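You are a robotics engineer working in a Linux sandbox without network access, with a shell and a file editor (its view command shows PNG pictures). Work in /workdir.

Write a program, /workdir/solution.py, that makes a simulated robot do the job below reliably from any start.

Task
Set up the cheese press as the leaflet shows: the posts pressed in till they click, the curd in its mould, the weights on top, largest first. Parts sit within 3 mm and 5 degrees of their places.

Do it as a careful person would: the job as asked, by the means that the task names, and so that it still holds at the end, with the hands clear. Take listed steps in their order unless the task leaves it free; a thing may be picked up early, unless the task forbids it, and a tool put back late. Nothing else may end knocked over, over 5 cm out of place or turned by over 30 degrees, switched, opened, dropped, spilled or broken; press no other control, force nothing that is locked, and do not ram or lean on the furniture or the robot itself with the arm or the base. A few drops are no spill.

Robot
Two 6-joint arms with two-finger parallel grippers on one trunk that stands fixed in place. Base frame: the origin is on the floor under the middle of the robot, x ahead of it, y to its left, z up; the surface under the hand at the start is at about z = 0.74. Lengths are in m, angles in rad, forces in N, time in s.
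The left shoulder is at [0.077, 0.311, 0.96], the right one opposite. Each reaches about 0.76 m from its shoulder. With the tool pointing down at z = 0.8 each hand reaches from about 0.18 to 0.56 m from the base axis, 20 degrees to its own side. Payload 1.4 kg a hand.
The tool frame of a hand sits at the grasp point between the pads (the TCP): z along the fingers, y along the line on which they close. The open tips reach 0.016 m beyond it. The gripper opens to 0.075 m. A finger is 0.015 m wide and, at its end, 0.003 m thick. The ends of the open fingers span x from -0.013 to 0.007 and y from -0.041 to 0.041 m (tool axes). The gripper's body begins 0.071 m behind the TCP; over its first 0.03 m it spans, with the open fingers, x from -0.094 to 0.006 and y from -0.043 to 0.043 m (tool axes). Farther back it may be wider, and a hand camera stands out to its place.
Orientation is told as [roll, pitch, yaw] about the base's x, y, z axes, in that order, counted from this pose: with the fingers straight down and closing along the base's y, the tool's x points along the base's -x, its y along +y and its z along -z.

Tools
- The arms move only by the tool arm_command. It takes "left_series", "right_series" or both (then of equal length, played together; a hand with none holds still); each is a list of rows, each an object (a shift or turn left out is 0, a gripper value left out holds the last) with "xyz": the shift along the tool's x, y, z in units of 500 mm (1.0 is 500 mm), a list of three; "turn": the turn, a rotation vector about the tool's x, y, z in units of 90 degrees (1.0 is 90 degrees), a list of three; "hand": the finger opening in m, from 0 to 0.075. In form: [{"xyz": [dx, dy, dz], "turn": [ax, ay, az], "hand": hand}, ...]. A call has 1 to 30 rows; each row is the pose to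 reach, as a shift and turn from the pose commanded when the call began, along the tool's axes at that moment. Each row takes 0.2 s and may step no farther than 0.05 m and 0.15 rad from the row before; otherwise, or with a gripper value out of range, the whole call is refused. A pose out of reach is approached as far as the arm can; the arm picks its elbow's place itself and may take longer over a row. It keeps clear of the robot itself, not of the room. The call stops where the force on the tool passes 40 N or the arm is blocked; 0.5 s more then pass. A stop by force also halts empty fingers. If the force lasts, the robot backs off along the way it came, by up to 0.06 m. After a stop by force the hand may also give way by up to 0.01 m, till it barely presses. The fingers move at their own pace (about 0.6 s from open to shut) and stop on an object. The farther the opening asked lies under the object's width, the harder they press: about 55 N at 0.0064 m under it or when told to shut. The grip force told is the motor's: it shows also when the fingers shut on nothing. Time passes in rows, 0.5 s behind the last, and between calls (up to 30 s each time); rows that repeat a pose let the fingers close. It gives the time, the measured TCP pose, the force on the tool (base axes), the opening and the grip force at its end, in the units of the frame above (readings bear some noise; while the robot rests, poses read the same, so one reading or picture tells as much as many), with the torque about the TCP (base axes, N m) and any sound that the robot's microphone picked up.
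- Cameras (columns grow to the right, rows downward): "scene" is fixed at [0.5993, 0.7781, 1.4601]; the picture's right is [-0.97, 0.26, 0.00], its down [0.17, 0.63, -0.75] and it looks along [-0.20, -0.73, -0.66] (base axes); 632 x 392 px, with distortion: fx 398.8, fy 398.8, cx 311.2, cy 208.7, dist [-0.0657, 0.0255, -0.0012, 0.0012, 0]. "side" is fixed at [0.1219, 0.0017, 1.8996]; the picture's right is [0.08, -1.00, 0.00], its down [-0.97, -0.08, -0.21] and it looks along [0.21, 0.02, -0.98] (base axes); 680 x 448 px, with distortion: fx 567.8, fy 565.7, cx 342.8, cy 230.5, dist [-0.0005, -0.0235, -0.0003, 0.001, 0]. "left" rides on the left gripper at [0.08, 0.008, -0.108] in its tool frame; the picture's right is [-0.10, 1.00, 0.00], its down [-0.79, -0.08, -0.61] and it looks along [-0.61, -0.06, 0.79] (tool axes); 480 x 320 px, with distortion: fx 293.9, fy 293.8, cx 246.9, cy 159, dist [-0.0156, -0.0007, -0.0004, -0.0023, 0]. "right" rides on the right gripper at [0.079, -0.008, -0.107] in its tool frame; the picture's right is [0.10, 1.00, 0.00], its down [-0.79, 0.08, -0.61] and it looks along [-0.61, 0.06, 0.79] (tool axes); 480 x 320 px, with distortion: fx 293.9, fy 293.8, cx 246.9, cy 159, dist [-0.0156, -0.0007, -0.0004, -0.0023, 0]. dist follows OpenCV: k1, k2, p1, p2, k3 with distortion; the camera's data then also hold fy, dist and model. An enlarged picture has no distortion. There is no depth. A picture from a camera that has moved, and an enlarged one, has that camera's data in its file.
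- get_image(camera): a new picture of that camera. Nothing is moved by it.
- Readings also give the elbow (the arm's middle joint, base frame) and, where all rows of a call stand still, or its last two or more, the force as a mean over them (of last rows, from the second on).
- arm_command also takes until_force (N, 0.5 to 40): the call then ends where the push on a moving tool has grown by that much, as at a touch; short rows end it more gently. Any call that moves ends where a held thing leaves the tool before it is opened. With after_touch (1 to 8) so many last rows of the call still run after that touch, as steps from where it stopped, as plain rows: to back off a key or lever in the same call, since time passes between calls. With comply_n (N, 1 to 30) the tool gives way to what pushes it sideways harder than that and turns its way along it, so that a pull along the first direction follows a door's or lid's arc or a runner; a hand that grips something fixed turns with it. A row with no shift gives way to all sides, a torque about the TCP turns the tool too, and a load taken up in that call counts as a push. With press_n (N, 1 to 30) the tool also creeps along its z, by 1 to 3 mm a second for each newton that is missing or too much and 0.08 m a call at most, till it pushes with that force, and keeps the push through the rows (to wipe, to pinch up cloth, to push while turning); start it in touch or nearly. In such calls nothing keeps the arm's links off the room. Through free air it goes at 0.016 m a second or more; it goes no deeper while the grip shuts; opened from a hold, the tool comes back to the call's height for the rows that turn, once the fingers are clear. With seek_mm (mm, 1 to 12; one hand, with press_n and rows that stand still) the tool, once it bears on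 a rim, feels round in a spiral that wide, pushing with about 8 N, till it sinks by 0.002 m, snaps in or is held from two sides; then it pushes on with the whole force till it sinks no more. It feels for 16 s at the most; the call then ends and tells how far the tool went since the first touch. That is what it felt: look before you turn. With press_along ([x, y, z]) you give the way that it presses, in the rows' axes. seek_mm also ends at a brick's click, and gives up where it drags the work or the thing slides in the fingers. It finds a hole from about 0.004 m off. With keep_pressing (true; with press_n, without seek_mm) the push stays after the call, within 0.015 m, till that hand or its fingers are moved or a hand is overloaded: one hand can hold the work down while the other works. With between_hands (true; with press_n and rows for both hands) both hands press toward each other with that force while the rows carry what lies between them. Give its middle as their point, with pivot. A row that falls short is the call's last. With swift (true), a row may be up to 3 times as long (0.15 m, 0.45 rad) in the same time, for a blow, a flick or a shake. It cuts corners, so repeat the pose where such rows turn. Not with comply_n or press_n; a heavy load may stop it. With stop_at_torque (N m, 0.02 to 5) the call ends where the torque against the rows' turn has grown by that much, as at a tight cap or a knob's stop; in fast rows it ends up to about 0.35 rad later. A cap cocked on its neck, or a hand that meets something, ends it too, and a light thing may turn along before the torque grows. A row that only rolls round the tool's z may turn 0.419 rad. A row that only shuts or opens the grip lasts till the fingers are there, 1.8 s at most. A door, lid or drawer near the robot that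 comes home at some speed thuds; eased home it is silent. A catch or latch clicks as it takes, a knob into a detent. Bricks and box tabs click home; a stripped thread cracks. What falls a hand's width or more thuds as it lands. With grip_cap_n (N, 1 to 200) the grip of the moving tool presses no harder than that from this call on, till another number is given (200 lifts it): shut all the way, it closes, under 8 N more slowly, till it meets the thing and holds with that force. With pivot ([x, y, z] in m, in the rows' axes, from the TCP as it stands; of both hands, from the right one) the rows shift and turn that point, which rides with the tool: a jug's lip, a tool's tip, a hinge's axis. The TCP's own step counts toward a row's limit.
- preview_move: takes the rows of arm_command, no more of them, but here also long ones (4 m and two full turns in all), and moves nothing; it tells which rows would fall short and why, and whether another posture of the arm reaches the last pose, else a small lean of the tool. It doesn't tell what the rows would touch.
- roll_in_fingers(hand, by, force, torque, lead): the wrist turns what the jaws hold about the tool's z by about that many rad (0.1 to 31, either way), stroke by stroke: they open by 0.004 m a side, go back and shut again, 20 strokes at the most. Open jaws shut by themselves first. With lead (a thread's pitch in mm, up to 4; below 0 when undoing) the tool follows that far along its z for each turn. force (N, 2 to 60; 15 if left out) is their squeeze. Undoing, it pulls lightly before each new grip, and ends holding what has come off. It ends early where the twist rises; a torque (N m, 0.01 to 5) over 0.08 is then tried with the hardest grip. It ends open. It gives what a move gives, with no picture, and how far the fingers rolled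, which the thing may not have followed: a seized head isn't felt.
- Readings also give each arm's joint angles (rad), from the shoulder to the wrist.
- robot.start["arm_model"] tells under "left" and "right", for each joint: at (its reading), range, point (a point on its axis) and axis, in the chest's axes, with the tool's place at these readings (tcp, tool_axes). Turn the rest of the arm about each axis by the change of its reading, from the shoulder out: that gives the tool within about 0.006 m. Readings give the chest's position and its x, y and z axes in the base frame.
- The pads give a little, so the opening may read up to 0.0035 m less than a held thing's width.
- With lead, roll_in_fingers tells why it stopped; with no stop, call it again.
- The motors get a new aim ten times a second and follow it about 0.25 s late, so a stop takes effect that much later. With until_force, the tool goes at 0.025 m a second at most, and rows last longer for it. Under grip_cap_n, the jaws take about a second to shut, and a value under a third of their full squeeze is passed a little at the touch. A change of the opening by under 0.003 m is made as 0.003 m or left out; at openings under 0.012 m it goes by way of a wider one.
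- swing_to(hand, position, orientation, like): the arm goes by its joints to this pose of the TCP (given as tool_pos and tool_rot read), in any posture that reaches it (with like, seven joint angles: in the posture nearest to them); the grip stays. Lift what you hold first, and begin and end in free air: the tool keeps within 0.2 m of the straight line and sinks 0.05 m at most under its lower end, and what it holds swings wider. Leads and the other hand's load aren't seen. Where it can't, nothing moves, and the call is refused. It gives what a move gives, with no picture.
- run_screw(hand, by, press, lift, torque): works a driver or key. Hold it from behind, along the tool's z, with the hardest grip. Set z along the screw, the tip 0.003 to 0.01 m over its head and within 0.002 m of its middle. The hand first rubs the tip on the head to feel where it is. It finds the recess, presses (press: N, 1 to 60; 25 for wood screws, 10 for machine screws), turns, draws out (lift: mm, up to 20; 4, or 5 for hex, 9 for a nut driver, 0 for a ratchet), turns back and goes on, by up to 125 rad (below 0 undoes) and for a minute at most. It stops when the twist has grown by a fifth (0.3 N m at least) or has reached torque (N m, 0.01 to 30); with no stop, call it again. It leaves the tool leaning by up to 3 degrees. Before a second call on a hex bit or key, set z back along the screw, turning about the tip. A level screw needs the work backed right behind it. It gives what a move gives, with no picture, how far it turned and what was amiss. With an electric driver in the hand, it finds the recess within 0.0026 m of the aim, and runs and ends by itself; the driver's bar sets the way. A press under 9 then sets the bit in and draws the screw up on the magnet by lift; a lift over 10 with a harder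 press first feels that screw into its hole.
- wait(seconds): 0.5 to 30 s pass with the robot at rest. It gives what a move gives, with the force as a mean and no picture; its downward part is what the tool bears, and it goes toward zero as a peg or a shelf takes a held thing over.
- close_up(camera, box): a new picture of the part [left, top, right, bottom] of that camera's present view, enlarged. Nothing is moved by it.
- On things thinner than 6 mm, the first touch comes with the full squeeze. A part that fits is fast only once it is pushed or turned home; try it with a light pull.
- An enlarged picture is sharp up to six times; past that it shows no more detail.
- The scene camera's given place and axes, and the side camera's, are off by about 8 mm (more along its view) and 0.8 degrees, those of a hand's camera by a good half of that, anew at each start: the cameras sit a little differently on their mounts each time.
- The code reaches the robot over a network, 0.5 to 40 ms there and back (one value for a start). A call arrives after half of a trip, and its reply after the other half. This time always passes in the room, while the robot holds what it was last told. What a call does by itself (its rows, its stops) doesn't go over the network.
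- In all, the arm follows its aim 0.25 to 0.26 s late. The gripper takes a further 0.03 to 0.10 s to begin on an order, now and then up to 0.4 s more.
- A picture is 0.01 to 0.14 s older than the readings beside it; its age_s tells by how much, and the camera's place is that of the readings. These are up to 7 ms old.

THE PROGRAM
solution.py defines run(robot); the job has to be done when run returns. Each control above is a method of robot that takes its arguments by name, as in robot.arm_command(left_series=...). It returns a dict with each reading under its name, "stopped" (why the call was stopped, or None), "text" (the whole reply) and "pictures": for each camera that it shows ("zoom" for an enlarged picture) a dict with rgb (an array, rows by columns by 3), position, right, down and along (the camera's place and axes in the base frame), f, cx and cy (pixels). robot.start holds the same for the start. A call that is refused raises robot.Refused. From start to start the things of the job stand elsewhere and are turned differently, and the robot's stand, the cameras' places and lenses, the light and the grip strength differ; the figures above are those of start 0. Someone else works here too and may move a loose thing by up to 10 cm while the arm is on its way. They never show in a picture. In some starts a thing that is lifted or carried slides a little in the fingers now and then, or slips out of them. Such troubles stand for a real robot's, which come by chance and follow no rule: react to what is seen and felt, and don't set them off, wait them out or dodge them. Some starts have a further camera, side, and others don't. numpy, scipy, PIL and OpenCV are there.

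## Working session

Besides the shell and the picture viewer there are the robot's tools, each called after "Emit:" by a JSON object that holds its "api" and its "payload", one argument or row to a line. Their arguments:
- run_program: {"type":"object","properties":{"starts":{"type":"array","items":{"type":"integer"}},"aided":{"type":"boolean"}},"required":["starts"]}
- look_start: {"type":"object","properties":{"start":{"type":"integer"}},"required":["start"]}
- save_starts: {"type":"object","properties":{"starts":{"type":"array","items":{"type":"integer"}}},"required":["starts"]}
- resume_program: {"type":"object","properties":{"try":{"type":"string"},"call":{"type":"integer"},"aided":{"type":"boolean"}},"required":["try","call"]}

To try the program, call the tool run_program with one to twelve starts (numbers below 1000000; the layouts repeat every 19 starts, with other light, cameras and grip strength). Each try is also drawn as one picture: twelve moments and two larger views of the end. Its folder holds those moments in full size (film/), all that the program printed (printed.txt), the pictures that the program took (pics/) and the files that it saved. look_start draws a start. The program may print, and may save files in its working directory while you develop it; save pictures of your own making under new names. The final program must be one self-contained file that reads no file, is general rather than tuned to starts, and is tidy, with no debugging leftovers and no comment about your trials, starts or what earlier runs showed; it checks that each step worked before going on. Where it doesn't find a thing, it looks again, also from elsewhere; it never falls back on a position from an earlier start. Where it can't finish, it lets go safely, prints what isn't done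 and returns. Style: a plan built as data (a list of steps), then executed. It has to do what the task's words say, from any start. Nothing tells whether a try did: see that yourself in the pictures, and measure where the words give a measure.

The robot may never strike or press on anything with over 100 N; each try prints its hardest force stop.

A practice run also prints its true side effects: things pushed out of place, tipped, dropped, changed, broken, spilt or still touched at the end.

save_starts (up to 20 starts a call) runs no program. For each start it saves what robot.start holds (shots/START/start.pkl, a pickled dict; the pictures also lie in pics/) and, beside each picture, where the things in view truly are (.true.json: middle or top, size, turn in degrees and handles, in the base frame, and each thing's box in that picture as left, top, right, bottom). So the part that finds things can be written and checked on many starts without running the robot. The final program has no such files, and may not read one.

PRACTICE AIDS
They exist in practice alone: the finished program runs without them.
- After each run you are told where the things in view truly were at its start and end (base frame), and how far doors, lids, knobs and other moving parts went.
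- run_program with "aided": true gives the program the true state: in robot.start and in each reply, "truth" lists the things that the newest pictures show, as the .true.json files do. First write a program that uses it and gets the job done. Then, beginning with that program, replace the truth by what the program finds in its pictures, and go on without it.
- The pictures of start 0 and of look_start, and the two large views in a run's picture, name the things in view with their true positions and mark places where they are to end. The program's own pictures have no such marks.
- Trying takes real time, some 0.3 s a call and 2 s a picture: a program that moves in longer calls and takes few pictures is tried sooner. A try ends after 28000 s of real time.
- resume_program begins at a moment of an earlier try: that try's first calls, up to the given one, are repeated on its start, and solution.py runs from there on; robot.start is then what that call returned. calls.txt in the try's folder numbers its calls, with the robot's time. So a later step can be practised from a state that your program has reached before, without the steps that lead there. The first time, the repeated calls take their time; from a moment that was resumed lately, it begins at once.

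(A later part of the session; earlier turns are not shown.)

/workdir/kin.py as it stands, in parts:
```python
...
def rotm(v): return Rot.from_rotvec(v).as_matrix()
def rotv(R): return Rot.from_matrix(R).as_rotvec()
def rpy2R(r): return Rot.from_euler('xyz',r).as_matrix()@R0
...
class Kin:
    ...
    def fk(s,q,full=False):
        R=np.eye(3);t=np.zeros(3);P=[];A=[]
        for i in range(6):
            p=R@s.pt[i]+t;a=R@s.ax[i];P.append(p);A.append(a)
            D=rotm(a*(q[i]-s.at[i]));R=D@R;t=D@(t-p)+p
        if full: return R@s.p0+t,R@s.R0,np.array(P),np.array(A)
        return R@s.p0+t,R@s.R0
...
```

View /workdir/v/a.png

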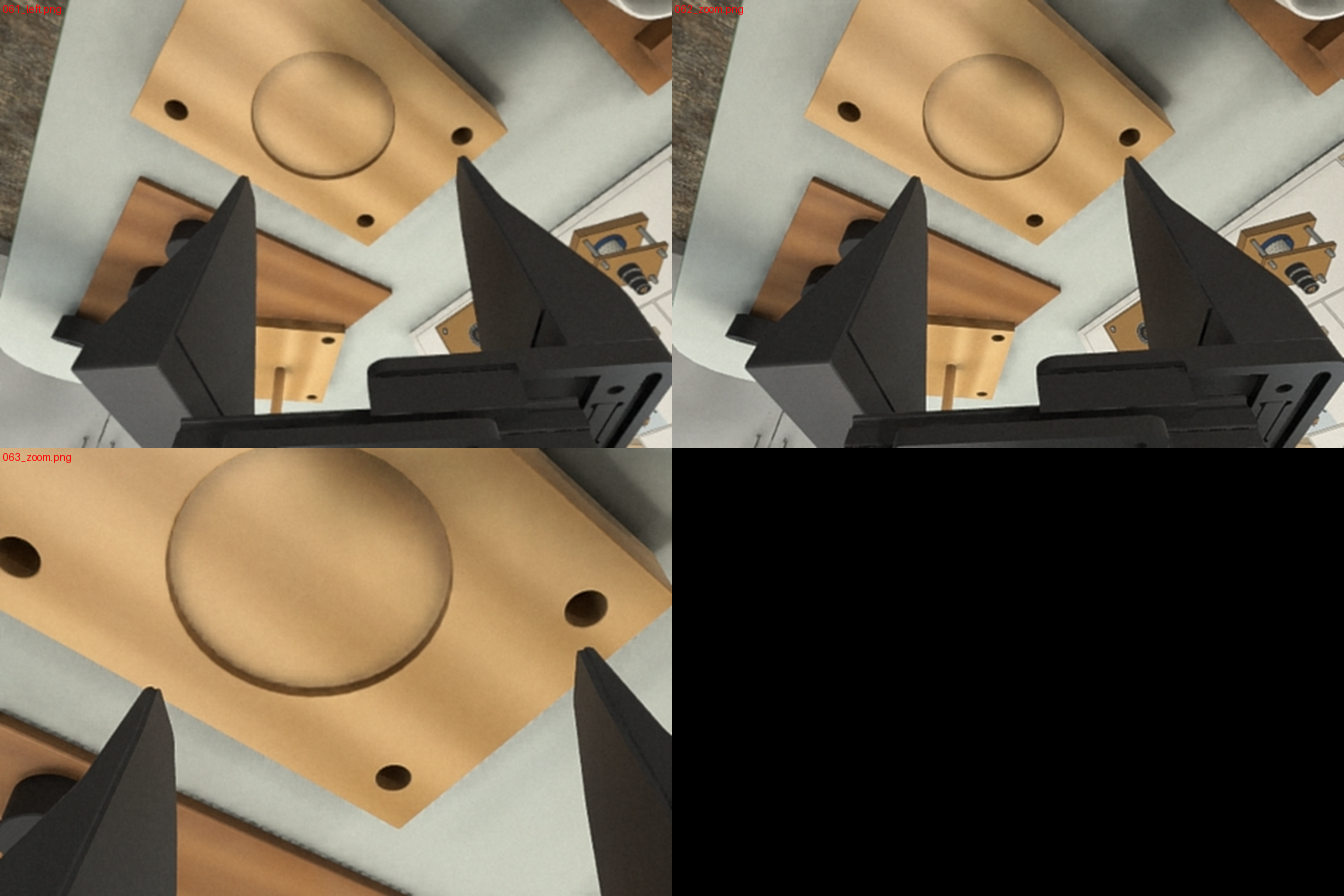

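View /workdir/runs/003_start0/film.png

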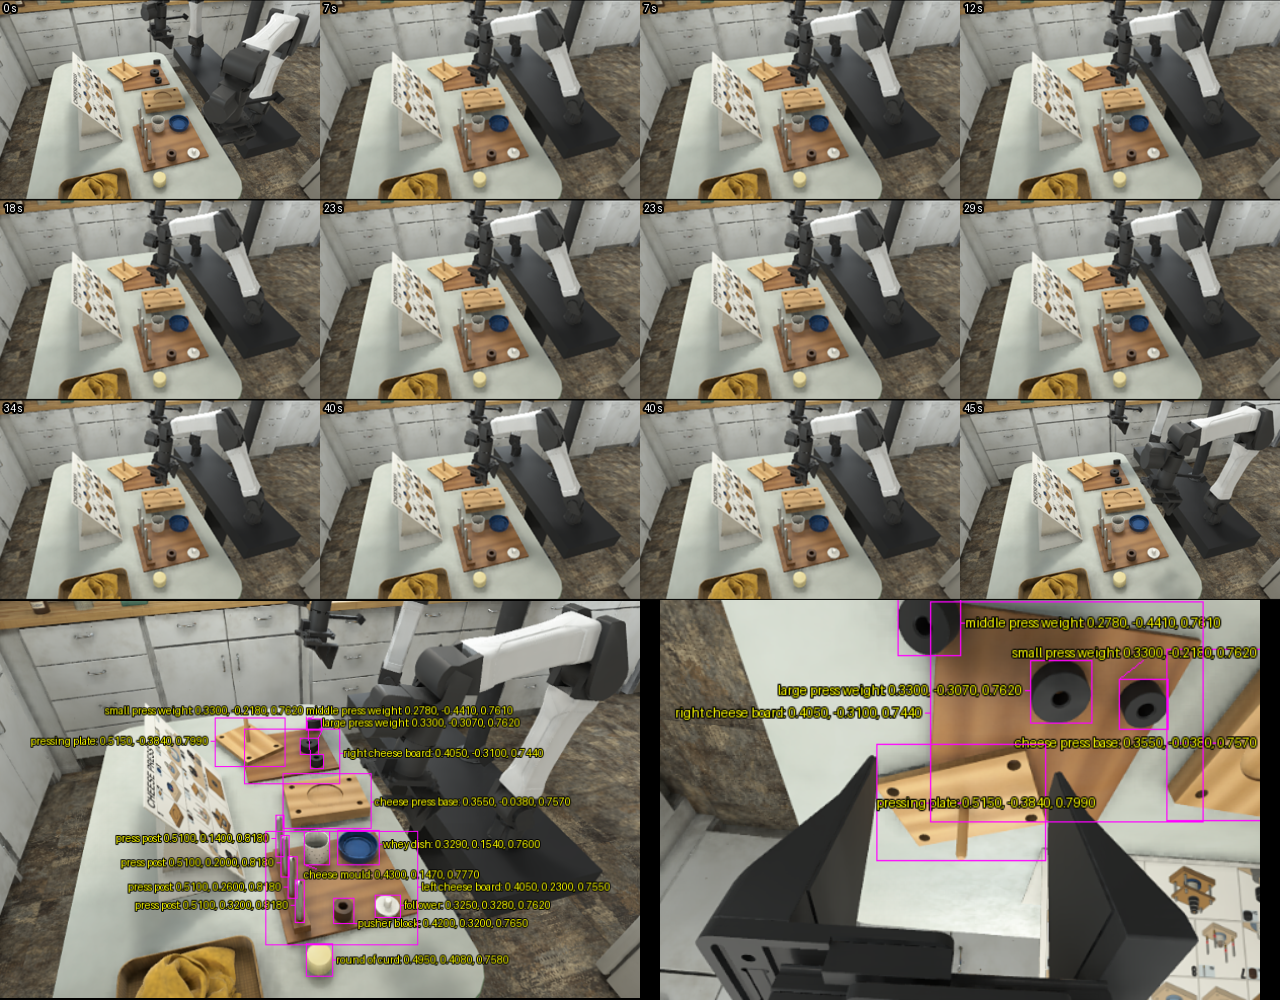

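```bash
cd /workdir; cat kin.py > explib.py; cat >> explib.py <<'E'
import time
np.set_printoptions(precision=4,suppress=True,linewidth=170)
LOG=[]
def RT(yaw,tilt): return rpy2R([0,-np.radians(tilt),np.radians(yaw)])
class Arm:
    def __init__(s,robot,side):
        s.r=robot;s.side=side;s.k=Kin(robot.start,side);s.last=robot.start
        s.p,s.R=s.read()
        pic=robot.start['pictures'][side]
        s.Rc=s.R.T@np.c_[pic['right'],pic['down'],pic['along']];s.pc=s.R.T@(pic['position']-s.p)
        s.sh=s.k.pt[0]
    def read(s):
        return np.array(s.last[s.side+'_tool_pos']),rpy2R(s.last[s.side+'_tool_rot'])
    def q(s): return np.array(s.last[s.side+'_joint angles'])[J]
    def ik(s,p,R):
        return s.k.ik(p,R,s.q())
    def go(s,p,R,hand=None,step=0.035,quiet=False,joint=True,**kw):
        p=np.array(p,float)
        q0,e0=s.ik(s.p,s.R);q1,e=s.ik(p,R)
        if e>1e-3: print('unreachable',p);return None
        d=s.R.T@(p-s.p);w=rotv(s.R.T@R)
        n=int(max(1,np.ceil(np.linalg.norm(d)/step),np.ceil(np.linalg.norm(w)/0.1),np.ceil(np.abs(q1-q0).max()/0.12)))
        n=min(n,30)
        rows=[]
        for i in range(n):
            u=(i+1)/n
            if joint and i<n-1 and np.linalg.norm(d)>0.06:
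                pp,RR=s.k.fk(q0+u*(q1-q0));dd=s.R.T@(pp-s.p);ww=rotv(s.R.T@RR)
            else: dd,ww=d*u,w*u
            rows.append({'xyz':(dd/0.5).tolist(),'turn':(ww/(np.pi/2)).tolist()})
        if hand is not None: rows[0]['hand']=hand
        s.last=s.r.arm_command(**{s.side+'_series':rows},**kw)
        s.p,s.R=np.array(p),R
        pp,RR=s.read()
        if not quiet: print('t',s.last['t'],'cmd',p,'err mm',np.round((pp-p)*1e3,1),'deg',np.round(np.degrees(rotv(RR@R.T)),2),'dq',np.round((s.q()-q1)*1e3,1),'F',s.last[s.side+'_force'],s.last['stopped'])
        return s.last
    def hand(s,w,**kw):
        s.last=s.r.arm_command(**{s.side+'_series':[{'hand':w}]},**kw);return s.last
    def view(s,target,dist,yawrel,tilt,pix=(247,85)):
        az=np.degrees(np.arctan2(target[1]-s.sh[1],target[0]-s.sh[0]))
        R=RT(az+yawrel,tilt)
        ray=np.array([(pix[0]-247)/294,(pix[1]-159)/294,1]);ray/=np.linalg.norm(ray)
        return np.array(target)-R@s.Rc@ray*dist-R@s.pc,R
    def snap(s,tag,box=(0,0,480,320),cam=None):
        r=s.r.close_up(camera=cam or s.side,box=list(box))
        d={k:v for k,v in r.items() if k not in('text','pictures')}
        d.update(tag=tag,side=s.side,cam=cam or s.side,pic=r['pictures']['zoom'],cmd=(s.p,s.R),last={k:v for k,v in s.last.items() if k not in('text','pictures','truth','arm_model')})
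        LOG.append(d);return d
def save(robot):
    pickle.dump({'start':robot.start,'log':LOG},open('log.pkl','wb'))
def truth(robot,name):
    return [t for t in robot.start['truth'] if t['name']==name]
E
cat explib.py > solution.py; cat >> solution.py <<'E'
def run(robot):
    rng=np.random.default_rng(1)
    A={s:Arm(robot,s) for s in('left','right')}
    park={'left':(np.array([0.25,0.42,1.02]),RT(20,15)),'right':(np.array([0.25,-0.42,1.02]),RT(-20,15))}
    for s in A: A[s].go(*park[s])
    b=np.array(truth(robot,'cheese press base')[0]['centre']);b[2]=0.775
    for s,a in A.items():
        n=0
        while n<30:
            p,R=a.view(b,rng.uniform(0.27,0.42),rng.uniform(-80,80),rng.uniform(-5,35),pix=(247+rng.uniform(-40,40),rng.uniform(80,110)))
            q,e=a.ik(p,R)
            if e>1e-4 or p[2]<0.93 or (p+R@a.pc)[2]<0.95 or p[0]>b[0]+0.1 or p[0]<0.17 or (np.minimum(q-a.k.lim[:,0],a.k.lim[:,1]-q)<0.08).any(): continue
            a.go(p,R);a.snap('cal');n+=1
        p,R=a.view(b,0.28,0,10);a.go(p,R)
        for ax in range(3):
            for i in (2,4,6,8,6,4,2,0):
                d=np.zeros(3);d[ax]=0.001*i
                a.go(p+d,R);a.snap('step')
        for ax in range(3):
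            for i in (1,2,3,2,1,0):
                d=np.zeros(3);d[ax]=np.radians(i)
                a.go(p,R@rotm(d));a.snap('rot')
        for w in (0.075,0.05,0.03,0.014,0.0,0.075):
            a.hand(w);a.snap('hand')
        a.go(*park[s])
    save(robot)
E
```

```text
(no output)
```

Emit:
{"api": "run_program", "payload": {
  "starts": [0,1,7],
  "aided": true
}}

```text
start 0: the program ran to its end; ended at 254 s after 318 calls; force stops 0; side effects: none; picture: runs/004_start0/film.png
truly, at the start (base frame, m): cheese press base middle [0.355, -0.038, 0.757], turned 177.0 degrees; whey dish middle [0.329, 0.154, 0.76], turned 76.0 degrees; cheese mould middle [0.43, 0.147, 0.777], turned -90.0 degrees; round of curd middle [0.495, 0.408, 0.758], turned 69.0 degrees; follower middle [0.325, 0.328, 0.762], turned -54.0 degrees; pusher block middle [0.42, 0.32, 0.765], turned -103.0 degrees; pressing plate middle [0.515, -0.384, 0.799], turned 116.0 degrees; large press weight middle [0.33, -0.307, 0.762], turned -90.0 degrees; middle press weight middle [0.278, -0.441, 0.761], turned 25.0 degrees; small press weight middle [0.33, -0.218, 0.762], turned -90.0 degrees; press post middle [0.51, 0.32, 0.818], turned -90.0 degrees; press post middle [0.51, 0.26, 0.818], turned -90.0 degrees; press post middle [0.51, 0.2, 0.818], turned -90.0 degrees; press post middle [0.51, 0.14, 0.818], turned -90.0 degrees; right cheese board middle [0.405, -0.31, 0.744], turned -90.0 degrees; left cheese board middle [0.405, 0.23, 0.755], turned -90.0 degrees
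truly, at the end (base frame, m): cheese press base middle [0.355, -0.038, 0.757], turned 177.0 degrees; whey dish middle [0.329, 0.154, 0.76], turned 76.0 degrees; cheese mould middle [0.43, 0.147, 0.777], turned -90.0 degrees; round of curd middle [0.495, 0.408, 0.758], turned 69.0 degrees; follower middle [0.325, 0.328, 0.762], turned -54.0 degrees; pusher block middle [0.42, 0.32, 0.765], turned -103.0 degrees; pressing plate middle [0.515, -0.384, 0.799], turned 116.0 degrees; large press weight middle [0.33, -0.307, 0.762], turned -90.0 degrees; middle press weight middle [0.278, -0.441, 0.761], turned 25.0 degrees; small press weight middle [0.33, -0.218, 0.762], turned -90.0 degrees; press post middle [0.51, 0.32, 0.818], turned -90.0 degrees; press post middle [0.51, 0.26, 0.818], turned -90.0 degrees; press post middle [0.51, 0.2, 0.818], turned -90.0 degrees; press post middle [0.51, 0.14, 0.818], turned -90.0 degrees; right cheese board middle [0.405, -0.31, 0.744], turned -90.0 degrees; left cheese board middle [0.405, 0.23, 0.755], turned -90.0 degrees
32] dq [-4.1  0.   0.8 -1.4 -8.6 -8.9] F [0.8, 0.9, -0.1] None
t 235.5 cmd [ 0.3136 -0.0774  0.9166] err mm [-0.1 -0.7 -0.2] deg [0.01 0.28 0.17] dq [-3.4  0.5  1.   0.3 -3.5 -7. ] F [-3.3, -3.4, -1.5] None
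t 236.2 cmd [ 0.3136 -0.0774  0.9166] err mm [ 0.2 -0.1 -0.3] deg [-0.15 -0.17 -0.07] dq [ 0.9  0.   0.8 -3.4  3.4 -0.9] F [-1.0, -0.9, -0.1] None
t 236.9 cmd [ 0.3136 -0.0774  0.9166] err mm [-0.1 -0.3 -0.4] deg [-0.21 -0.07 -0.35] dq [ 1.1  0.3  0.8 -1.2  4.3  6.3] F [-1.7, 0.0, -0.7] None
t 237.7 cmd [ 0.3136 -0.0774  0.9166] err mm [-0.7 -1.2  0. ] deg [-0.42  0.05 -0.2 ] dq [2.4 0.3 0.8 3.7 6.2 2.4] F [-0.7, -1.0, -1.6] None
t 238.4 cmd [ 0.3136 -0.0774  0.9166] err mm [-0.8 -1.3  0.4] deg [-0.19 -0.39 -0.21] dq [ 2.3 -9.6 11.2 -7.3  8.1  3.4] F [-0.7, 0.2, -0.2] None
t 239.1 cmd [ 0.3136 -0.0774  0.9166] err mm [-0.5 -0.7  0.6] deg [ 0.05 -0.06 -0.03] dq [ 0.3 -5.5  6.7 -3.2  1.   0.3] F [-1.6, -2.2, -1.6] None
t 239.8 cmd [ 0.3136 -0.0774  0.9166] err mm [-0.3 -0.3 -0.2] deg [ 0.1  -0.28 -0.05] dq [ 0.3 -4.6  8.3 -7.2  2.9  0.3] F [-0.8, -1.8, -0.9] None
t 240.5 cmd [ 0.3136 -0.0774  0.9166] err mm [-0.   0.5 -1.1] deg [-0.22  0.08  0.07] dq [ 2.3  4.4 -0.3 -1.2  1.   0.3] F [2.8, 3.6, 0.7] None
t 241.2 cmd [ 0.3136 -0.0774  0.9166] err mm [-0.  -0.4 -1.6] deg [-0.26  0.46 -0.13] dq [-1.7  8.4 -2.8  2.7 -0.9  0.4] F [2.0, 1.5, 0.2] None
t 241.9 cmd [ 0.3136 -0.0774  0.9166] err mm [-0.2  0.8 -0.7] deg [-0.17  0.19  0.08] dq [ 2.4  6.3 -6.2  3.7 -0.8  0.4] F [3.6, 3.6, 1.5] None
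t 242.7 cmd [ 0.3136 -0.0774  0.9166] err mm [-0.2 -0.1 -0.9] deg [-0.05  0.22  0.31] dq [-1.4  3.3  0.8 -1.3 -3.4 -6.9] F [2.2, 3.2, 0.5] None
t 243.4 cmd [ 0.3136 -0.0774  0.9166] err mm [-0.6 -0.1 -1.1] deg [-0.02  0.09  0.4 ] dq [-0.2  0.4  4.7 -3.3 -3.1 -8.2] F [1.3, 2.3, 0.0] None
t 244.1 cmd [ 0.3136 -0.0774  0.9166] err mm [-0.9 -0.7 -0.8] deg [0.   0.24 0.12] dq [-0.1  0.5  4.6 -1.2 -2.7 -3.5] F [1.3, 1.7, -0.2] None
t 244.8 cmd [ 0.3136 -0.0774  0.9166] err mm [-1.4 -0.5 -0.9] deg [-0.16  0.27 -0.4 ] dq [0.7 1.4 4.8 0.7 1.9 7.8] F [0.4, 0.4, -0.5] None
t 245.5 cmd [ 0.3136 -0.0774  0.9166] err mm [-1.1 -0.9 -1.1] deg [-0.25  0.2  -0.12] dq [0.6 1.3 2.8 0.7 1.6 2.1] F [0.5, 0.2, 0.2] None
t 246.2 cmd [ 0.3136 -0.0774  0.9166] err mm [-1.3 -0.3 -1.1] deg [-0.29  0.16 -0.4 ] dq [2.4 1.3 4.8 0.7 3.2 8.4] F [-0.3, -0.2, -0.6] None
t 254.4 cmd [ 0.25 -0.42  1.02] err mm [ 0.4 -1.  -1. ] deg [-0.18 -0.01  0.07] dq [-0.9  1.9  4.9 -8.4  2.4 -3.5] F [2.5, -0.2, 1.9] None

start 1: the program ran to its end; ended at 268 s after 318 calls; force stops 0; side effects: none; picture: runs/004_start1/film.png
truly, at the start (base frame, m): cheese press base middle [0.284, 0.072, 0.757], turned 159.0 degrees; whey dish middle [0.277, 0.272, 0.76], turned -93.0 degrees; cheese mould middle [0.381, 0.248, 0.777], turned -93.0 degrees; round of curd middle [0.48, 0.508, 0.758], turned -87.0 degrees; follower middle [0.273, 0.418, 0.762], turned -10.0 degrees; pusher block middle [0.379, 0.326, 0.765], turned -179.0 degrees; pressing plate middle [0.441, -0.311, 0.799], turned -60.0 degrees; large press weight middle [0.213, -0.237, 0.76], turned -152.0 degrees; middle press weight middle [0.245, -0.33, 0.762], turned -82.0 degrees; small press weight middle [0.276, -0.138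, 0.762], turned 39.0 degrees; press post middle [0.471, 0.416, 0.818], turned -93.0 degrees; press post middle [0.467, 0.356, 0.818], turned -93.0 degrees; press post middle [0.464, 0.296, 0.818], turned -93.0 degrees; press post middle [0.46, 0.236, 0.818], turned -93.0 degrees; left cheese board middle [0.361, 0.332, 0.755], turned -93.0 degrees; right cheese board middle [0.363, -0.215, 0.744], turned -90.0 degrees
truly, at the end (base frame, m): cheese press base middle [0.284, 0.072, 0.757], turned 159.0 degrees; whey dish middle [0.277, 0.272, 0.76], turned -93.0 degrees; cheese mould middle [0.381, 0.248, 0.777], turned -93.0 degrees; round of curd middle [0.48, 0.508, 0.758], turned -87.0 degrees; follower middle [0.273, 0.418, 0.762], turned -10.0 degrees; pusher block middle [0.379, 0.326, 0.765], turned -179.0 degrees; pressing plate middle [0.441, -0.311, 0.799], turned -60.0 degrees; large press weight middle [0.213, -0.237, 0.76], turned -152.0 degrees; middle press weight middle [0.245, -0.33, 0.762], turned -82.0 degrees; small press weight middle [0.276, -0.138, 0.762], turned 39.0 degrees; press post middle [0.471, 0.416, 0.818], turned -93.0 degrees; press post middle [0.467, 0.356, 0.818], turned -93.0 degrees; press post middle [0.464, 0.296, 0.818], turned -93.0 degrees; press post middle [0.46, 0.236, 0.818], turned -93.0 degrees; left cheese board middle [0.361, 0.332, 0.755], turned -93.0 degrees; right cheese board middle [0.363, -0.215, 0.744], turned -90.0 degrees
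  0.16  0.23] dq [-0.3  4.1  1.  -0.4 -1.2 -5.5] F [-0.7, -3.9, -1.2] None
t 246.8 cmd [0.2558 0.0204 0.9157] err mm [ 0.1 -0.7 -1.7] deg [-0.08  0.27 -0.02] dq [-2.7  1.6  3.1 -2.7 -5.  -1.9] F [1.6, 1.0, -0.5] None
t 247.6 cmd [0.2558 0.0204 0.9157] err mm [-0.5 -0.2 -1.9] deg [-0.26 -0.05 -0.09] dq [ 2.7  2.1  3.  -3.4  3.8  3.5] F [-1.4, -2.9, -0.7] None
t 248.4 cmd [0.2558 0.0204 0.9157] err mm [-0.5 -0.3 -1.6] deg [-0.33 -0.16  0.06] dq [ 3.1  2.3  2.9 -2.3  4.5  0.8] F [-0.4, -1.2, -0.3] None
t 249.2 cmd [0.2558 0.0204 0.9157] err mm [-0.8  0.3 -1. ] deg [-0.22 -0.2  -0.22] dq [ 3.6  2.3  1.  -2.4  6.3  6.1] F [0.6, 2.1, -0.2] None
t 249.9 cmd [0.2558 0.0204 0.9157] err mm [ 0.1 -0.2  1.1] deg [ 0.13 -0.21 -0.19] dq [ 0.5 -5.3  2.7  0.1  3.2  3.1] F [-2.8, -4.1, -1.4] None
t 250.7 cmd [0.2558 0.0204 0.9157] err mm [-0.7 -0.5 -0.1] deg [ 0.25 -0.29 -0.07] dq [ 2.5 -8.  12.5 -9.5  3.1  3.1] F [-0.7, -0.6, -0.3] None
t 251.5 cmd [0.2558 0.0204 0.9157] err mm [-0.8  0.   0.7] deg [ 0.43 -0.26 -0.06] dq [  2.5 -11.   11.6  -9.1   0.9   3.1] F [-0.6, -0.7, -0.5] None
t 252.3 cmd [0.2558 0.0204 0.9157] err mm [-0.1  0.1 -1. ] deg [-0.18  0.11 -0.17] dq [ 0.5  4.  -1.5  1.5 -0.9  3.1] F [1.3, 1.8, 0.5] None
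t 253.1 cmd [0.2558 0.0204 0.9157] err mm [-0.5 -0.2 -2. ] deg [-0.5   0.17 -0.08] dq [ 2.5  8.7 -4.3  5.1  3.2  3.1] F [1.1, 1.9, 0.3] None
t 253.9 cmd [0.2558 0.0204 0.9157] err mm [ 0.   0.2 -1.7] deg [-0.43  0.13 -0.19] dq [ 2.6  7.3 -6.   3.6  3.3  4.1] F [0.8, 1.8, 0.6] None
t 254.7 cmd [0.2558 0.0204 0.9157] err mm [-0.4 -0.5 -1.7] deg [-0.36  0.02  0.24] dq [ 2.6  4.3  1.  -0.4  3.6 -2.4] F [3.0, 5.3, 1.1] None
t 255.4 cmd [0.2558 0.0204 0.9157] err mm [-0.5 -0.6 -2.3] deg [-0.44  0.    0.44] dq [ 2.5  6.4  0.9 -0.4  4.  -5.9] F [-1.0, -1.9, 1.0] None
t 256.2 cmd [0.2558 0.0204 0.9157] err mm [-1.  -0.1 -2.1] deg [-0.54 -0.06  0.41] dq [ 4.5  4.5  0.8 -0.3  5.3 -3.4] F [0.1, 1.6, -1.4] None
t 257.0 cmd [0.2558 0.0204 0.9157] err mm [-0.7  0.2 -1.8] deg [-0.1  -0.01  0.07] dq [ 2.5  2.4  2.9 -3.4  2.   1.1] F [1.8, 3.2, 1.0] None
t 257.8 cmd [0.2558 0.0204 0.9157] err mm [-1.2 -0.8 -1.3] deg [-0.44  0.21 -0.37] dq [ 2.6  4.3 -0.   4.6  1.6  6.6] F [-0.6, -1.3, 0.1] None
t 258.6 cmd [0.2558 0.0204 0.9157] err mm [ 0.3 -0.3 -1.6] deg [-0.17  0.1  -0.17] dq [-1.4  4.3  1.  -2.4  1.3  3.1] F [-2.3, -1.5, -0.9] None
t 267.9 cmd [ 0.25 -0.42  1.02] err mm [ 1.  -0.4  0.8] deg [-0.27 -0.1   0.35] dq [ 4.4  1.9 -4.8 -0.7  2.4 -3.1] F [1.9, 0.5, 2.0] None

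start 7: the program ran to its end; ended at 256 s after 318 calls; force stops 0; side effects: none; picture: runs/004_start7/film.png
truly, at the start (base frame, m): cheese press base middle [0.425, 0.01, 0.757], turned -90.0 degrees; whey dish middle [0.279, 0.196, 0.76], turned -143.0 degrees; cheese mould middle [0.43, 0.197, 0.777], turned -90.0 degrees; round of curd middle [0.517, 0.457, 0.758], turned 70.0 degrees; follower middle [0.294, 0.394, 0.762], turned 139.0 degrees; pusher block middle [0.418, 0.268, 0.765], turned 87.0 degrees; pressing plate middle [0.506, -0.341, 0.799], turned -112.0 degrees; large press weight middle [0.297, -0.271, 0.762], turned -132.0 degrees; middle press weight middle [0.319, -0.377, 0.762], turned -67.0 degrees; small press weight middle [0.327, -0.128, 0.76], turned 82.0 degrees; press post middle [0.51, 0.37, 0.818], turned -90.0 degrees; press post middle [0.51, 0.31, 0.818], turned -90.0 degrees; press post middle [0.51, 0.25, 0.818], turned -90.0 degrees; press post middle [0.51, 0.19, 0.818], turned -90.0 degrees; right cheese board middle [0.416, -0.262, 0.744], turned -89.0 degrees; left cheese board middle [0.405, 0.28, 0.755], turned -90.0 degrees
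truly, at the end (base frame, m): cheese press base middle [0.425, 0.01, 0.757], turned -90.0 degrees; whey dish middle [0.279, 0.196, 0.76], turned -143.0 degrees; cheese mould middle [0.43, 0.197, 0.777], turned -90.0 degrees; round of curd middle [0.517, 0.457, 0.758], turned 70.0 degrees; follower middle [0.294, 0.394, 0.762], turned 139.0 degrees; pusher block middle [0.418, 0.268, 0.765], turned 87.0 degrees; pressing plate middle [0.506, -0.341, 0.799], turned -112.0 degrees; large press weight middle [0.297, -0.271, 0.762], turned -132.0 degrees; middle press weight middle [0.319, -0.377, 0.762], turned -67.0 degrees; small press weight middle [0.327, -0.128, 0.76], turned 82.0 degrees; press post middle [0.51, 0.37, 0.818], turned -90.0 degrees; press post middle [0.51, 0.31, 0.818], turned -90.0 degrees; press post middle [0.51, 0.25, 0.818], turned -90.0 degrees; press post middle [0.51, 0.19, 0.818], turned -90.0 degrees; left cheese board middle [0.405, 0.28, 0.755], turned -90.0 degrees; right cheese board middle [0.416, -0.262, 0.744], turned -89.0 degrees
] F [-0.9, -0.6, -0.4] None
t 234.3 cmd [ 0.3846 -0.0305  0.9163] err mm [ 0.2 -0.2 -2. ] deg [ 0.09  0.19 -0.02] dq [-3.2  0.8  7.3 -7.7 -3.8 -0.1] F [-3.1, -2.4, -1.4] None
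t 235.1 cmd [ 0.3846 -0.0305  0.9163] err mm [-0.7 -0.5 -1.6] deg [-0.34  0.13 -0.26] dq [ 0.4  1.1  4.3 -0.5  2.8  4.4] F [-3.8, -4.2, 0.0] None
t 235.8 cmd [ 0.3846 -0.0305  0.9163] err mm [ 0.2  0.5 -0.2] deg [-0.22 -0.22  0.  ] dq [ 3.1  1.2 -1.6 -0.6  5.4  1. ] F [0.1, 0.7, 0.5] None
t 236.6 cmd [ 0.3846 -0.0305  0.9163] err mm [ 0.3  0.3 -0.4] deg [-0.07 -0.09 -0.25] dq [ 1.7  3.1 -1.4 -0.8  2.   5.5] F [-0.5, 0.5, -0.2] None
t 237.6 cmd [ 0.3846 -0.0305  0.9163] err mm [-0.2 -0.2  0.3] deg [ 0.18 -0.22 -0.23] dq [-0.4 -9.  12.2 -9.7  1.8  3.5] F [-6.0, -3.4, -1.8] None
t 238.4 cmd [ 0.3846 -0.0305  0.9163] err mm [0.2 0.3 0.9] deg [ 0.24 -0.28 -0.11] dq [-0.4 -9.5  8.4 -7.8 -0.4  1.4] F [0.9, 2.3, -1.3] None
t 239.2 cmd [ 0.3846 -0.0305  0.9163] err mm [-0.   0.3  0.8] deg [ 0.22 -0.25 -0.17] dq [ 1.5 -6.5  7.4 -6.3  1.4  1.4] F [-2.2, -0.5, -0.8] None
t 240.0 cmd [ 0.3846 -0.0305  0.9163] err mm [-0.6  0.2 -2.6] deg [-0.28  0.33 -0.11] dq [ 1.6  6.5 -0.6  1.2  1.6  3.4] F [2.3, 2.3, 0.5] None
t 240.8 cmd [ 0.3846 -0.0305  0.9163] err mm [-0.6 -0.4 -2.9] deg [-0.34  0.4  -0.11] dq [ 1.6  7.   0.2  2.3 -0.2  1.5] F [1.3, 1.5, 0.7] None
t 241.7 cmd [ 0.3846 -0.0305  0.9163] err mm [-1.2  0.1 -2.1] deg [-0.39  0.46 -0.06] dq [ 1.7  8.1 -4.4  6.2  0.   1.5] F [3.4, 2.8, 1.1] None
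t 242.4 cmd [ 0.3846 -0.0305  0.9163] err mm [-1.3 -0.6 -2.4] deg [-0.31  0.37  0.04] dq [ 1.5  3.1  2.7  1.2 -1.7 -2.2] F [-0.3, -1.3, -0.8] None
t 243.2 cmd [ 0.3846 -0.0305  0.9163] err mm [-0.5  0.2 -2.4] deg [-0.17  0.11  0.36] dq [ 1.2  1.1  5.6 -5.8  0.6 -4.9] F [4.3, 4.4, 0.2] None
t 244.0 cmd [ 0.3846 -0.0305  0.9163] err mm [-0.5  0.3 -2.8] deg [-0.13  0.14  0.7 ] dq [  1.    3.2   5.5  -5.8  -1.1 -10.6] F [0.9, -0.2, -0.7] None
t 244.8 cmd [ 0.3846 -0.0305  0.9163] err mm [-0.6  0.2 -2.7] deg [-0.22  0.08 -0.22] dq [ 1.2  3.1  5.6 -3.8  2.6  5.1] F [0.2, -0.6, 0.2] None
t 245.6 cmd [ 0.3846 -0.0305  0.9163] err mm [ 0.2 -0.   0. ] deg [-0.09  0.19 -0.29] dq [-0.5  3.1 -6.3  6.2  0.3  4.8] F [-1.2, -0.7, -0.2] None
t 246.4 cmd [ 0.3846 -0.0305  0.9163] err mm [ 0.2 -0.7 -1. ] deg [-0.2   0.24 -0.23] dq [-2.3  3.1 -2.4  5.2  0.   1.5] F [-2.2, -2.4, -1.6] None
t 255.6 cmd [ 0.25 -0.42  1.02] err mm [ 1.1 -0.5 -0.8] deg [-0.32 -0.08 -0.19] dq [ 3.3  1.2  2.4 -7.1  6.2  6.1] F [1.9, 0.1, -1.0] None
```

```bash
ls /workdir/runs
```

```text
002_start4
003_start0
004_start0
004_start1
004_start7
```

```bash
cd /workdir; python3 -c "
import pickle,numpy as np
from PIL import Image
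d=pickle.load(open('runs/004_start0/log.pkl','rb'))
L=[x for x in d['log'] if x['tag']=='hand']
print([(x['side'],x['last'][x['side']+'_gripper_width'],x['last'][x['side']+'_finger_force']) for x in L]); print(L[0].keys())
ims=[x['pic']['rgb'] for x in L]
ims=[ims[i] for i in (0,1,3,4,6,9)]
Image.fromarray(np.vstack([np.hstack(ims[i:i+3]) for i in (0,3)])).save('v/a.png')
"
```

```text
[('left', 0.075, 0.1), ('left', 0.0499, 0.1), ('left', 0.0299, 0.0), ('left', 0.014, 0.1), ('left', 0.0, 42.4), ('left', 0.075, 0.1), ('right', 0.075, 0.1), ('right', 0.0499, 0.0), ('right', 0.0299, 0.0), ('right', 0.014, 0.2), ('right', 0.0, 42.1), ('right', 0.075, 0.0)]
dict_keys(['stopped', '0.98 times; it has an f, cx and cy of its own', 'truth', 'tag', 'side', 'cam', 'pic', 'cmd', 'last'])
```

View /workdir/v/a.png

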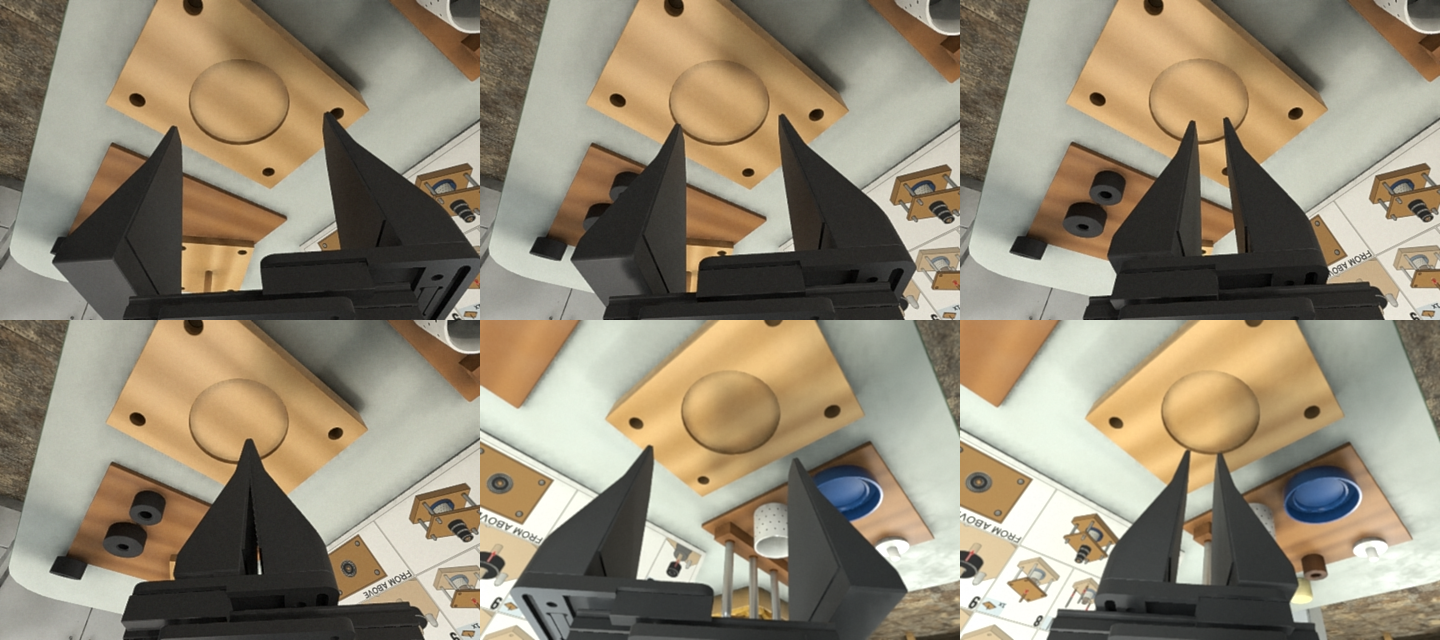

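```bash
cd /workdir; cat > vis.py <<'E'
import numpy as np, cv2
from scipy.spatial.transform import Rotation as Rot
def rotm(v): return cv2.Rodrigues(np.asarray(v,float))[0]
def rotv(R): return Rot.from_matrix(R).as_rotvec()
def unit(v): return np.asarray(v,float)/np.linalg.norm(v)
def pose(p=(0,0,0),R=None):
    T=np.eye(4);T[:3,3]=p
    if R is not None: T[:3,:3]=R
    return T
def inv(T): return pose(-T[:3,:3].T@T[:3,3],T[:3,:3].T)
def apply(T,P): return np.asarray(P)@T[:3,:3].T+T[:3,3]
def rotz(a): return rotm([0,0,a])
def nudged(T,d): return pose(T[:3,3]+d[:3],rotm(d[3:])@T[:3,:3])
def gap(T,T0): return np.r_[T[:3,3]-T0[:3,3],rotv(T[:3,:3]@T0[:3,:3].T)]

class View:
    def __init__(s,pic):
        s.rgb=pic['rgb'];s.f=pic['f'];s.c=np.array([pic['cx'],pic['cy']])
        s.told=pose(pic['position'],Rot.from_matrix(np.c_[pic['right'],pic['down'],pic['along']]).as_matrix())
        s.T=s.told.copy()
        s.h,s.w=s.rgb.shape[:2]
        s.img=cv2.GaussianBlur(np.sqrt(s.rgb.astype(np.float32)+8)*16,(0,0),0.8)
        s.blocks=[]
    def project(s,P):
        X=apply(inv(s.T),P)
        return X[...,:2]/np.maximum(X[...,2:],1e-3)*s.f+s.c
    def rays(s,uv):
        d=np.c_[(np.atleast_2d(uv)-s.c)/s.f,np.ones(len(np.atleast_2d(uv)))]@s.T[:3,:3].T
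        return d
    def on_plane(s,uv,z):
        d=s.rays(uv);return s.T[:3,3]+d*((z-s.T[2,3])/d[:,2])[:,None]
    def sample(s,uv,img=None):
        uv=uv.astype(np.float32)
        return cv2.remap(s.img if img is None else img,uv[...,0],uv[...,1],cv2.INTER_LINEAR,borderMode=cv2.BORDER_REPLICATE)

def ring(r,z,n,c=(0,0)):
    a=(np.arange(n)+0.5)*2*np.pi/n;co,si=np.cos(a),np.sin(a)
    return np.c_[c[0]+r*co,c[1]+r*si,np.full(n,z)],np.c_[co,si,0*a]
class Convex:
    def __init__(s,pts):
        from scipy.spatial import ConvexHull
        s.pts=np.array(pts,float);s.eq=np.unique(np.round(ConvexHull(s.pts).equations,7),axis=0)
    def hides(s,P,eye,grow=-1e-4):
        a=P@s.eq[:,:3].T+s.eq[:,3]-grow;b=s.eq[:,:3]@eye+s.eq[:,3]-grow
        with np.errstate(divide='ignore',invalid='ignore'): t=a/(a-b)
        lo=np.where((a>0)&(b<=0),t,0).max(1);hi=np.where((a<=0)&(b>0),t,1).min(1)
        return (lo<hi)&~((a>0)&(b>0)).any(1)
class Slab(Convex):
    def __init__(s,lx,ly,h,rings,z0=0):
        s.half=np.array([lx,ly])/2;s.h=h;s.rings=rings;s.z0=z0
        super().__init__([(x,y,z) for x in(-lx/2,lx/2) for y in(-ly/2,ly/2) for z in(z0,h)])
    def edges(s,eye,step):
        out=[];x,y=s.half
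        C=np.array([(x,y),(-x,y),(-x,-y),(x,-y)])
        for i in range(4):
            a,b=C[i],C[(i+1)%4];n=max(4,int(np.linalg.norm(b-a)/step/1.5));u=np.linspace(0.04,0.96,n)[:,None]
            t=np.r_[unit(b-a),0];nv=np.array([t[1],-t[0],0])
            out.append((np.c_[a+u*(b-a),np.full(n,s.h)],np.tile(t,(n,1)),np.zeros(n),np.full(n,i)))
        for j,(cx,cy,r,pol) in enumerate(s.rings):
            n=max(20,int(2*np.pi*r/step));P,N=ring(r,s.h,n,(cx,cy))
            out.append((P,np.cross([0,0,1],N),np.full(n,pol),np.full(n,4+j)))
        return [np.concatenate(c) for c in zip(*out)]

def outline(body,T,view,others=(),step=6):
    eye=apply(inv(T),view.T[:3,3])
    P,D,pol,tag=body.edges(eye,step*np.linalg.norm(eye)/view.f)
    ok=~body.hides(P,eye)
    W=apply(T,P);uv=view.project(W)
    ok&=(uv>4).all(1)&(uv[:,0]<view.w-5)&(uv[:,1]<view.h-5)&((W-view.T[:3,3])@view.T[:3,2]>0.02)
    for b,Tb,grow in list(others)+[(b,view.T@Tb,g) for b,Tb,g in view.blocks]:
        Ti=inv(Tb);i=np.flatnonzero(ok)
        ok[i]=~b.hides(apply(Ti,W[i]),apply(Ti,view.T[:3,3]),grow)
    t=view.project(W+1e-4*D@T[:3,:3].T)-uv;t/=np.linalg.norm(t,axis=1)[:,None]+1e-12
    return P[ok],uv[ok],np.c_[-t[ok,1],t[ok,0]],pol[ok],tag[ok]

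def profiles(view,uv,nrm,reach):
    k=np.arange(-reach-1,reach+2,dtype=np.float32);tan=np.c_[nrm[:,1],-nrm[:,0]]
    line=uv[:,None]+k[None,:,None]*nrm[:,None]
    v=sum(view.sample(line+j*tan[:,None]) for j in(-1.2,0,1.2))/3
    return (v[:,2:]-v[:,:-2])/2
def strength(g,pol):
    m=np.linalg.norm(g,axis=2)
    return np.where(pol[:,None]*g.sum(2)<0,0,m)
def find_edges(view,uv,nrm,pol,reach):
    m=strength(profiles(view,uv,nrm,reach+1),pol)
    a,b,c=m[:,:-2],m[:,1:-1],m[:,2:]
    peak=(b>=a)&(b>c)&(b>1.2)
    off=np.arange(-reach,reach+1)+0.5*(a-c)/np.minimum(a-2*b+c,-1e-6)*peak
    return off,np.where(peak,b,0)

def slide(body,T,view,others=(),reach=30):
    P,uv,nrm,pol,_=outline(body,T,view,others)
    if len(P)<10: return T
    sm=cv2.GaussianBlur(view.img,(0,0),1.2)
    gx=cv2.Sobel(sm,-1,1,0,scale=1/8);gy=cv2.Sobel(sm,-1,0,1,scale=1/8)
    k=np.arange(-reach,reach+1,2.0);S=np.stack(np.meshgrid(k,k),-1).reshape(-1,2)
    pts=uv[:,None]+S[None]
    X,Y=view.sample(pts,gx),view.sample(pts,gy)
    g=X*nrm[:,0,None,None]+Y*nrm[:,1,None,None];tt=np.linalg.norm(X*nrm[:,1,None,None]-Y*nrm[:,0,None,None],axis=2)
    m=np.maximum(strength(g,pol)-2*tt,0);sc=(m/(m+3)).mean(0)*(1-0.15*(S**2).sum(1)/reach**2)
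    d=S[sc.argmax()];z=(apply(T,P.mean(0))-view.T[:3,3])@view.T[:3,2]
    return pose(T[:3,3]+view.T[:3,:2]@d*z/view.f,T[:3,:3])

def fit(body,T,views,sigma,others=(),T0=None,widths=(10,7,5,3.5,2.5,1.5,1.2),detail=False):
    T0=T if T0 is None else T0
    prior=np.diag(1/np.square(sigma)) if np.ndim(sigma)==1 else sigma
    for width in widths:
        obs=[]
        for v in views:
            P,uv,nrm,pol,tag=outline(body,T,v,others)
            if len(P): obs.append((v,P,uv,nrm,tag)+find_edges(v,uv,nrm,pol,int(2*width+2)))
        if not obs: return T,prior,0.0,0
        for it in range(3):
            H=prior.copy();b=-prior@gap(T,T0);good=total=0;det=[]
            for v,P,uv,nrm,tag,off,mag in obs:
                W=apply(T,P);X=apply(inv(v.T),W)
                res=off-((v.project(W)-uv)*nrm).sum(1)[:,None]
                sc=mag/(mag+6)*np.exp(-0.5*(res/width)**2);j=sc.argmax(1);i=np.arange(len(P))
                r=res[i,j];m=mag[i,j]
                w=m/(m+4)*np.clip(1-(r/(2*width))**2,0,1)**2/max(width*0.8,1)**2
                g=np.c_[nrm,-(nrm*X[:,:2]).sum(1)/X[:,2]]*(v.f/X[:,2:])@v.T[:3,:3].T
                Jm=np.c_[g,np.cross(W-T[:3,3],g)]
                H+=Jm.T@(Jm*w[:,None]);b+=Jm.T@(w*r)
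                good+=((np.abs(r)<1.3)&(m>1.5)).sum();total+=len(P);det.append((v,P,uv,nrm,tag,r,m,g,w))
            T=nudged(T,np.linalg.solve(H,b))
    if detail: return T,H,good/total,det
    return T,H,good/total,total

def draw(view,items,scale=2,others=()):
    im=cv2.resize(view.rgb,None,fx=scale,fy=scale,interpolation=cv2.INTER_CUBIC)
    for body,T in items:
        P,uv,nrm,pol,tag=outline(body,T,view,others)
        for p in uv: cv2.circle(im,tuple(np.round(((p+0.5)*scale-0.5)*16).astype(int).tolist()),16,(255,0,255),-1,cv2.LINE_AA,4)
    return im
E
cat > t2.py <<'E'
import pickle,time
from vis import *
from PIL import Image
np.set_printoptions(precision=3,suppress=True,linewidth=170)
d=pickle.load(open('runs/004_start0/log.pkl','rb'))
def mkbase(hx=0.085,hy=0.055,rh=0.008,rr=0.049): return Slab(0.21,0.15,0.035,[(0,0,rr,1)]+[(a*hx,b*hy,rh,1) for a in(1,-1) for b in(1,-1)])
base=mkbase()
t=d['start']['truth'][0];Tb=pose([*t['centre'][:2],0.74],rotz(np.radians(t['yaw'])))
ims=[]
for x in [x for x in d['log'] if x['tag']=='cal'][::10]:
    v=View(x['pic']);t0=time.time()
    T=slide(base,Tb,v,reach=40)
    T,H,q,det=fit(base,T,[v],[.05]*3+[.2]*3,detail=True)
    _,P,uv,nrm,tag,r,m,g,w=det[0]
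    print(q,time.time()-t0,gap(T,Tb)*[1e3,1e3,1e3,57,57,57],[round(float(np.median(r[tag==k]/np.linalg.norm(g[tag==k],axis=1))*1e3),2) if (tag==k).any() else None for k in range(9)])
    ims.append(draw(v,[(base,T)],1))
Image.fromarray(np.vstack([np.hstack(ims[i:i+3]) for i in (0,3)])).save('v/a.png')
E
python3 t2.py
```

```text
0.740506329113924 0.06975221633911133 [  5.467 -25.207   2.67   -3.378  -1.554   1.209] [0.08, 0.92, 0.3, None, 0.22, 0.06, 0.32, -1.23, -1.31]
0.6892655367231638 0.05880403518676758 [ -1.857 -29.566   6.924  -4.795  -1.208   0.631] [0.01, 0.51, 0.0, 0.15, 0.1, -0.13, -1.56, -5.52, -1.27]
0.6344086021505376 0.05206489562988281 [  6.858 -21.275   0.055  -2.634  -3.508   0.717] [0.32, -0.09, -0.08, 0.4, 0.22, -0.73, 0.49, -4.38, -1.65]
0.6981132075471698 0.04148721694946289 [ 5.518 13.283 -3.519  2.598  1.523 -1.242] [0.01, 0.47, 0.16, 0.07, 0.09, 1.35, -0.96, -1.44, -1.46]
0.6918604651162791 0.04520273208618164 [-6.889 15.334 -7.044  1.157  0.418 -1.945] [0.05, -0.09, 0.43, 0.29, 0.04, -1.24, -1.47, 1.28, -1.2]
0.7394366197183099 0.0402064323425293 [ 2.911 11.71  -7.938  2.384  1.464 -1.631] [0.02, 0.61, 0.07, 0.25, 0.17, None, -0.61, -1.76, -1.69]
```

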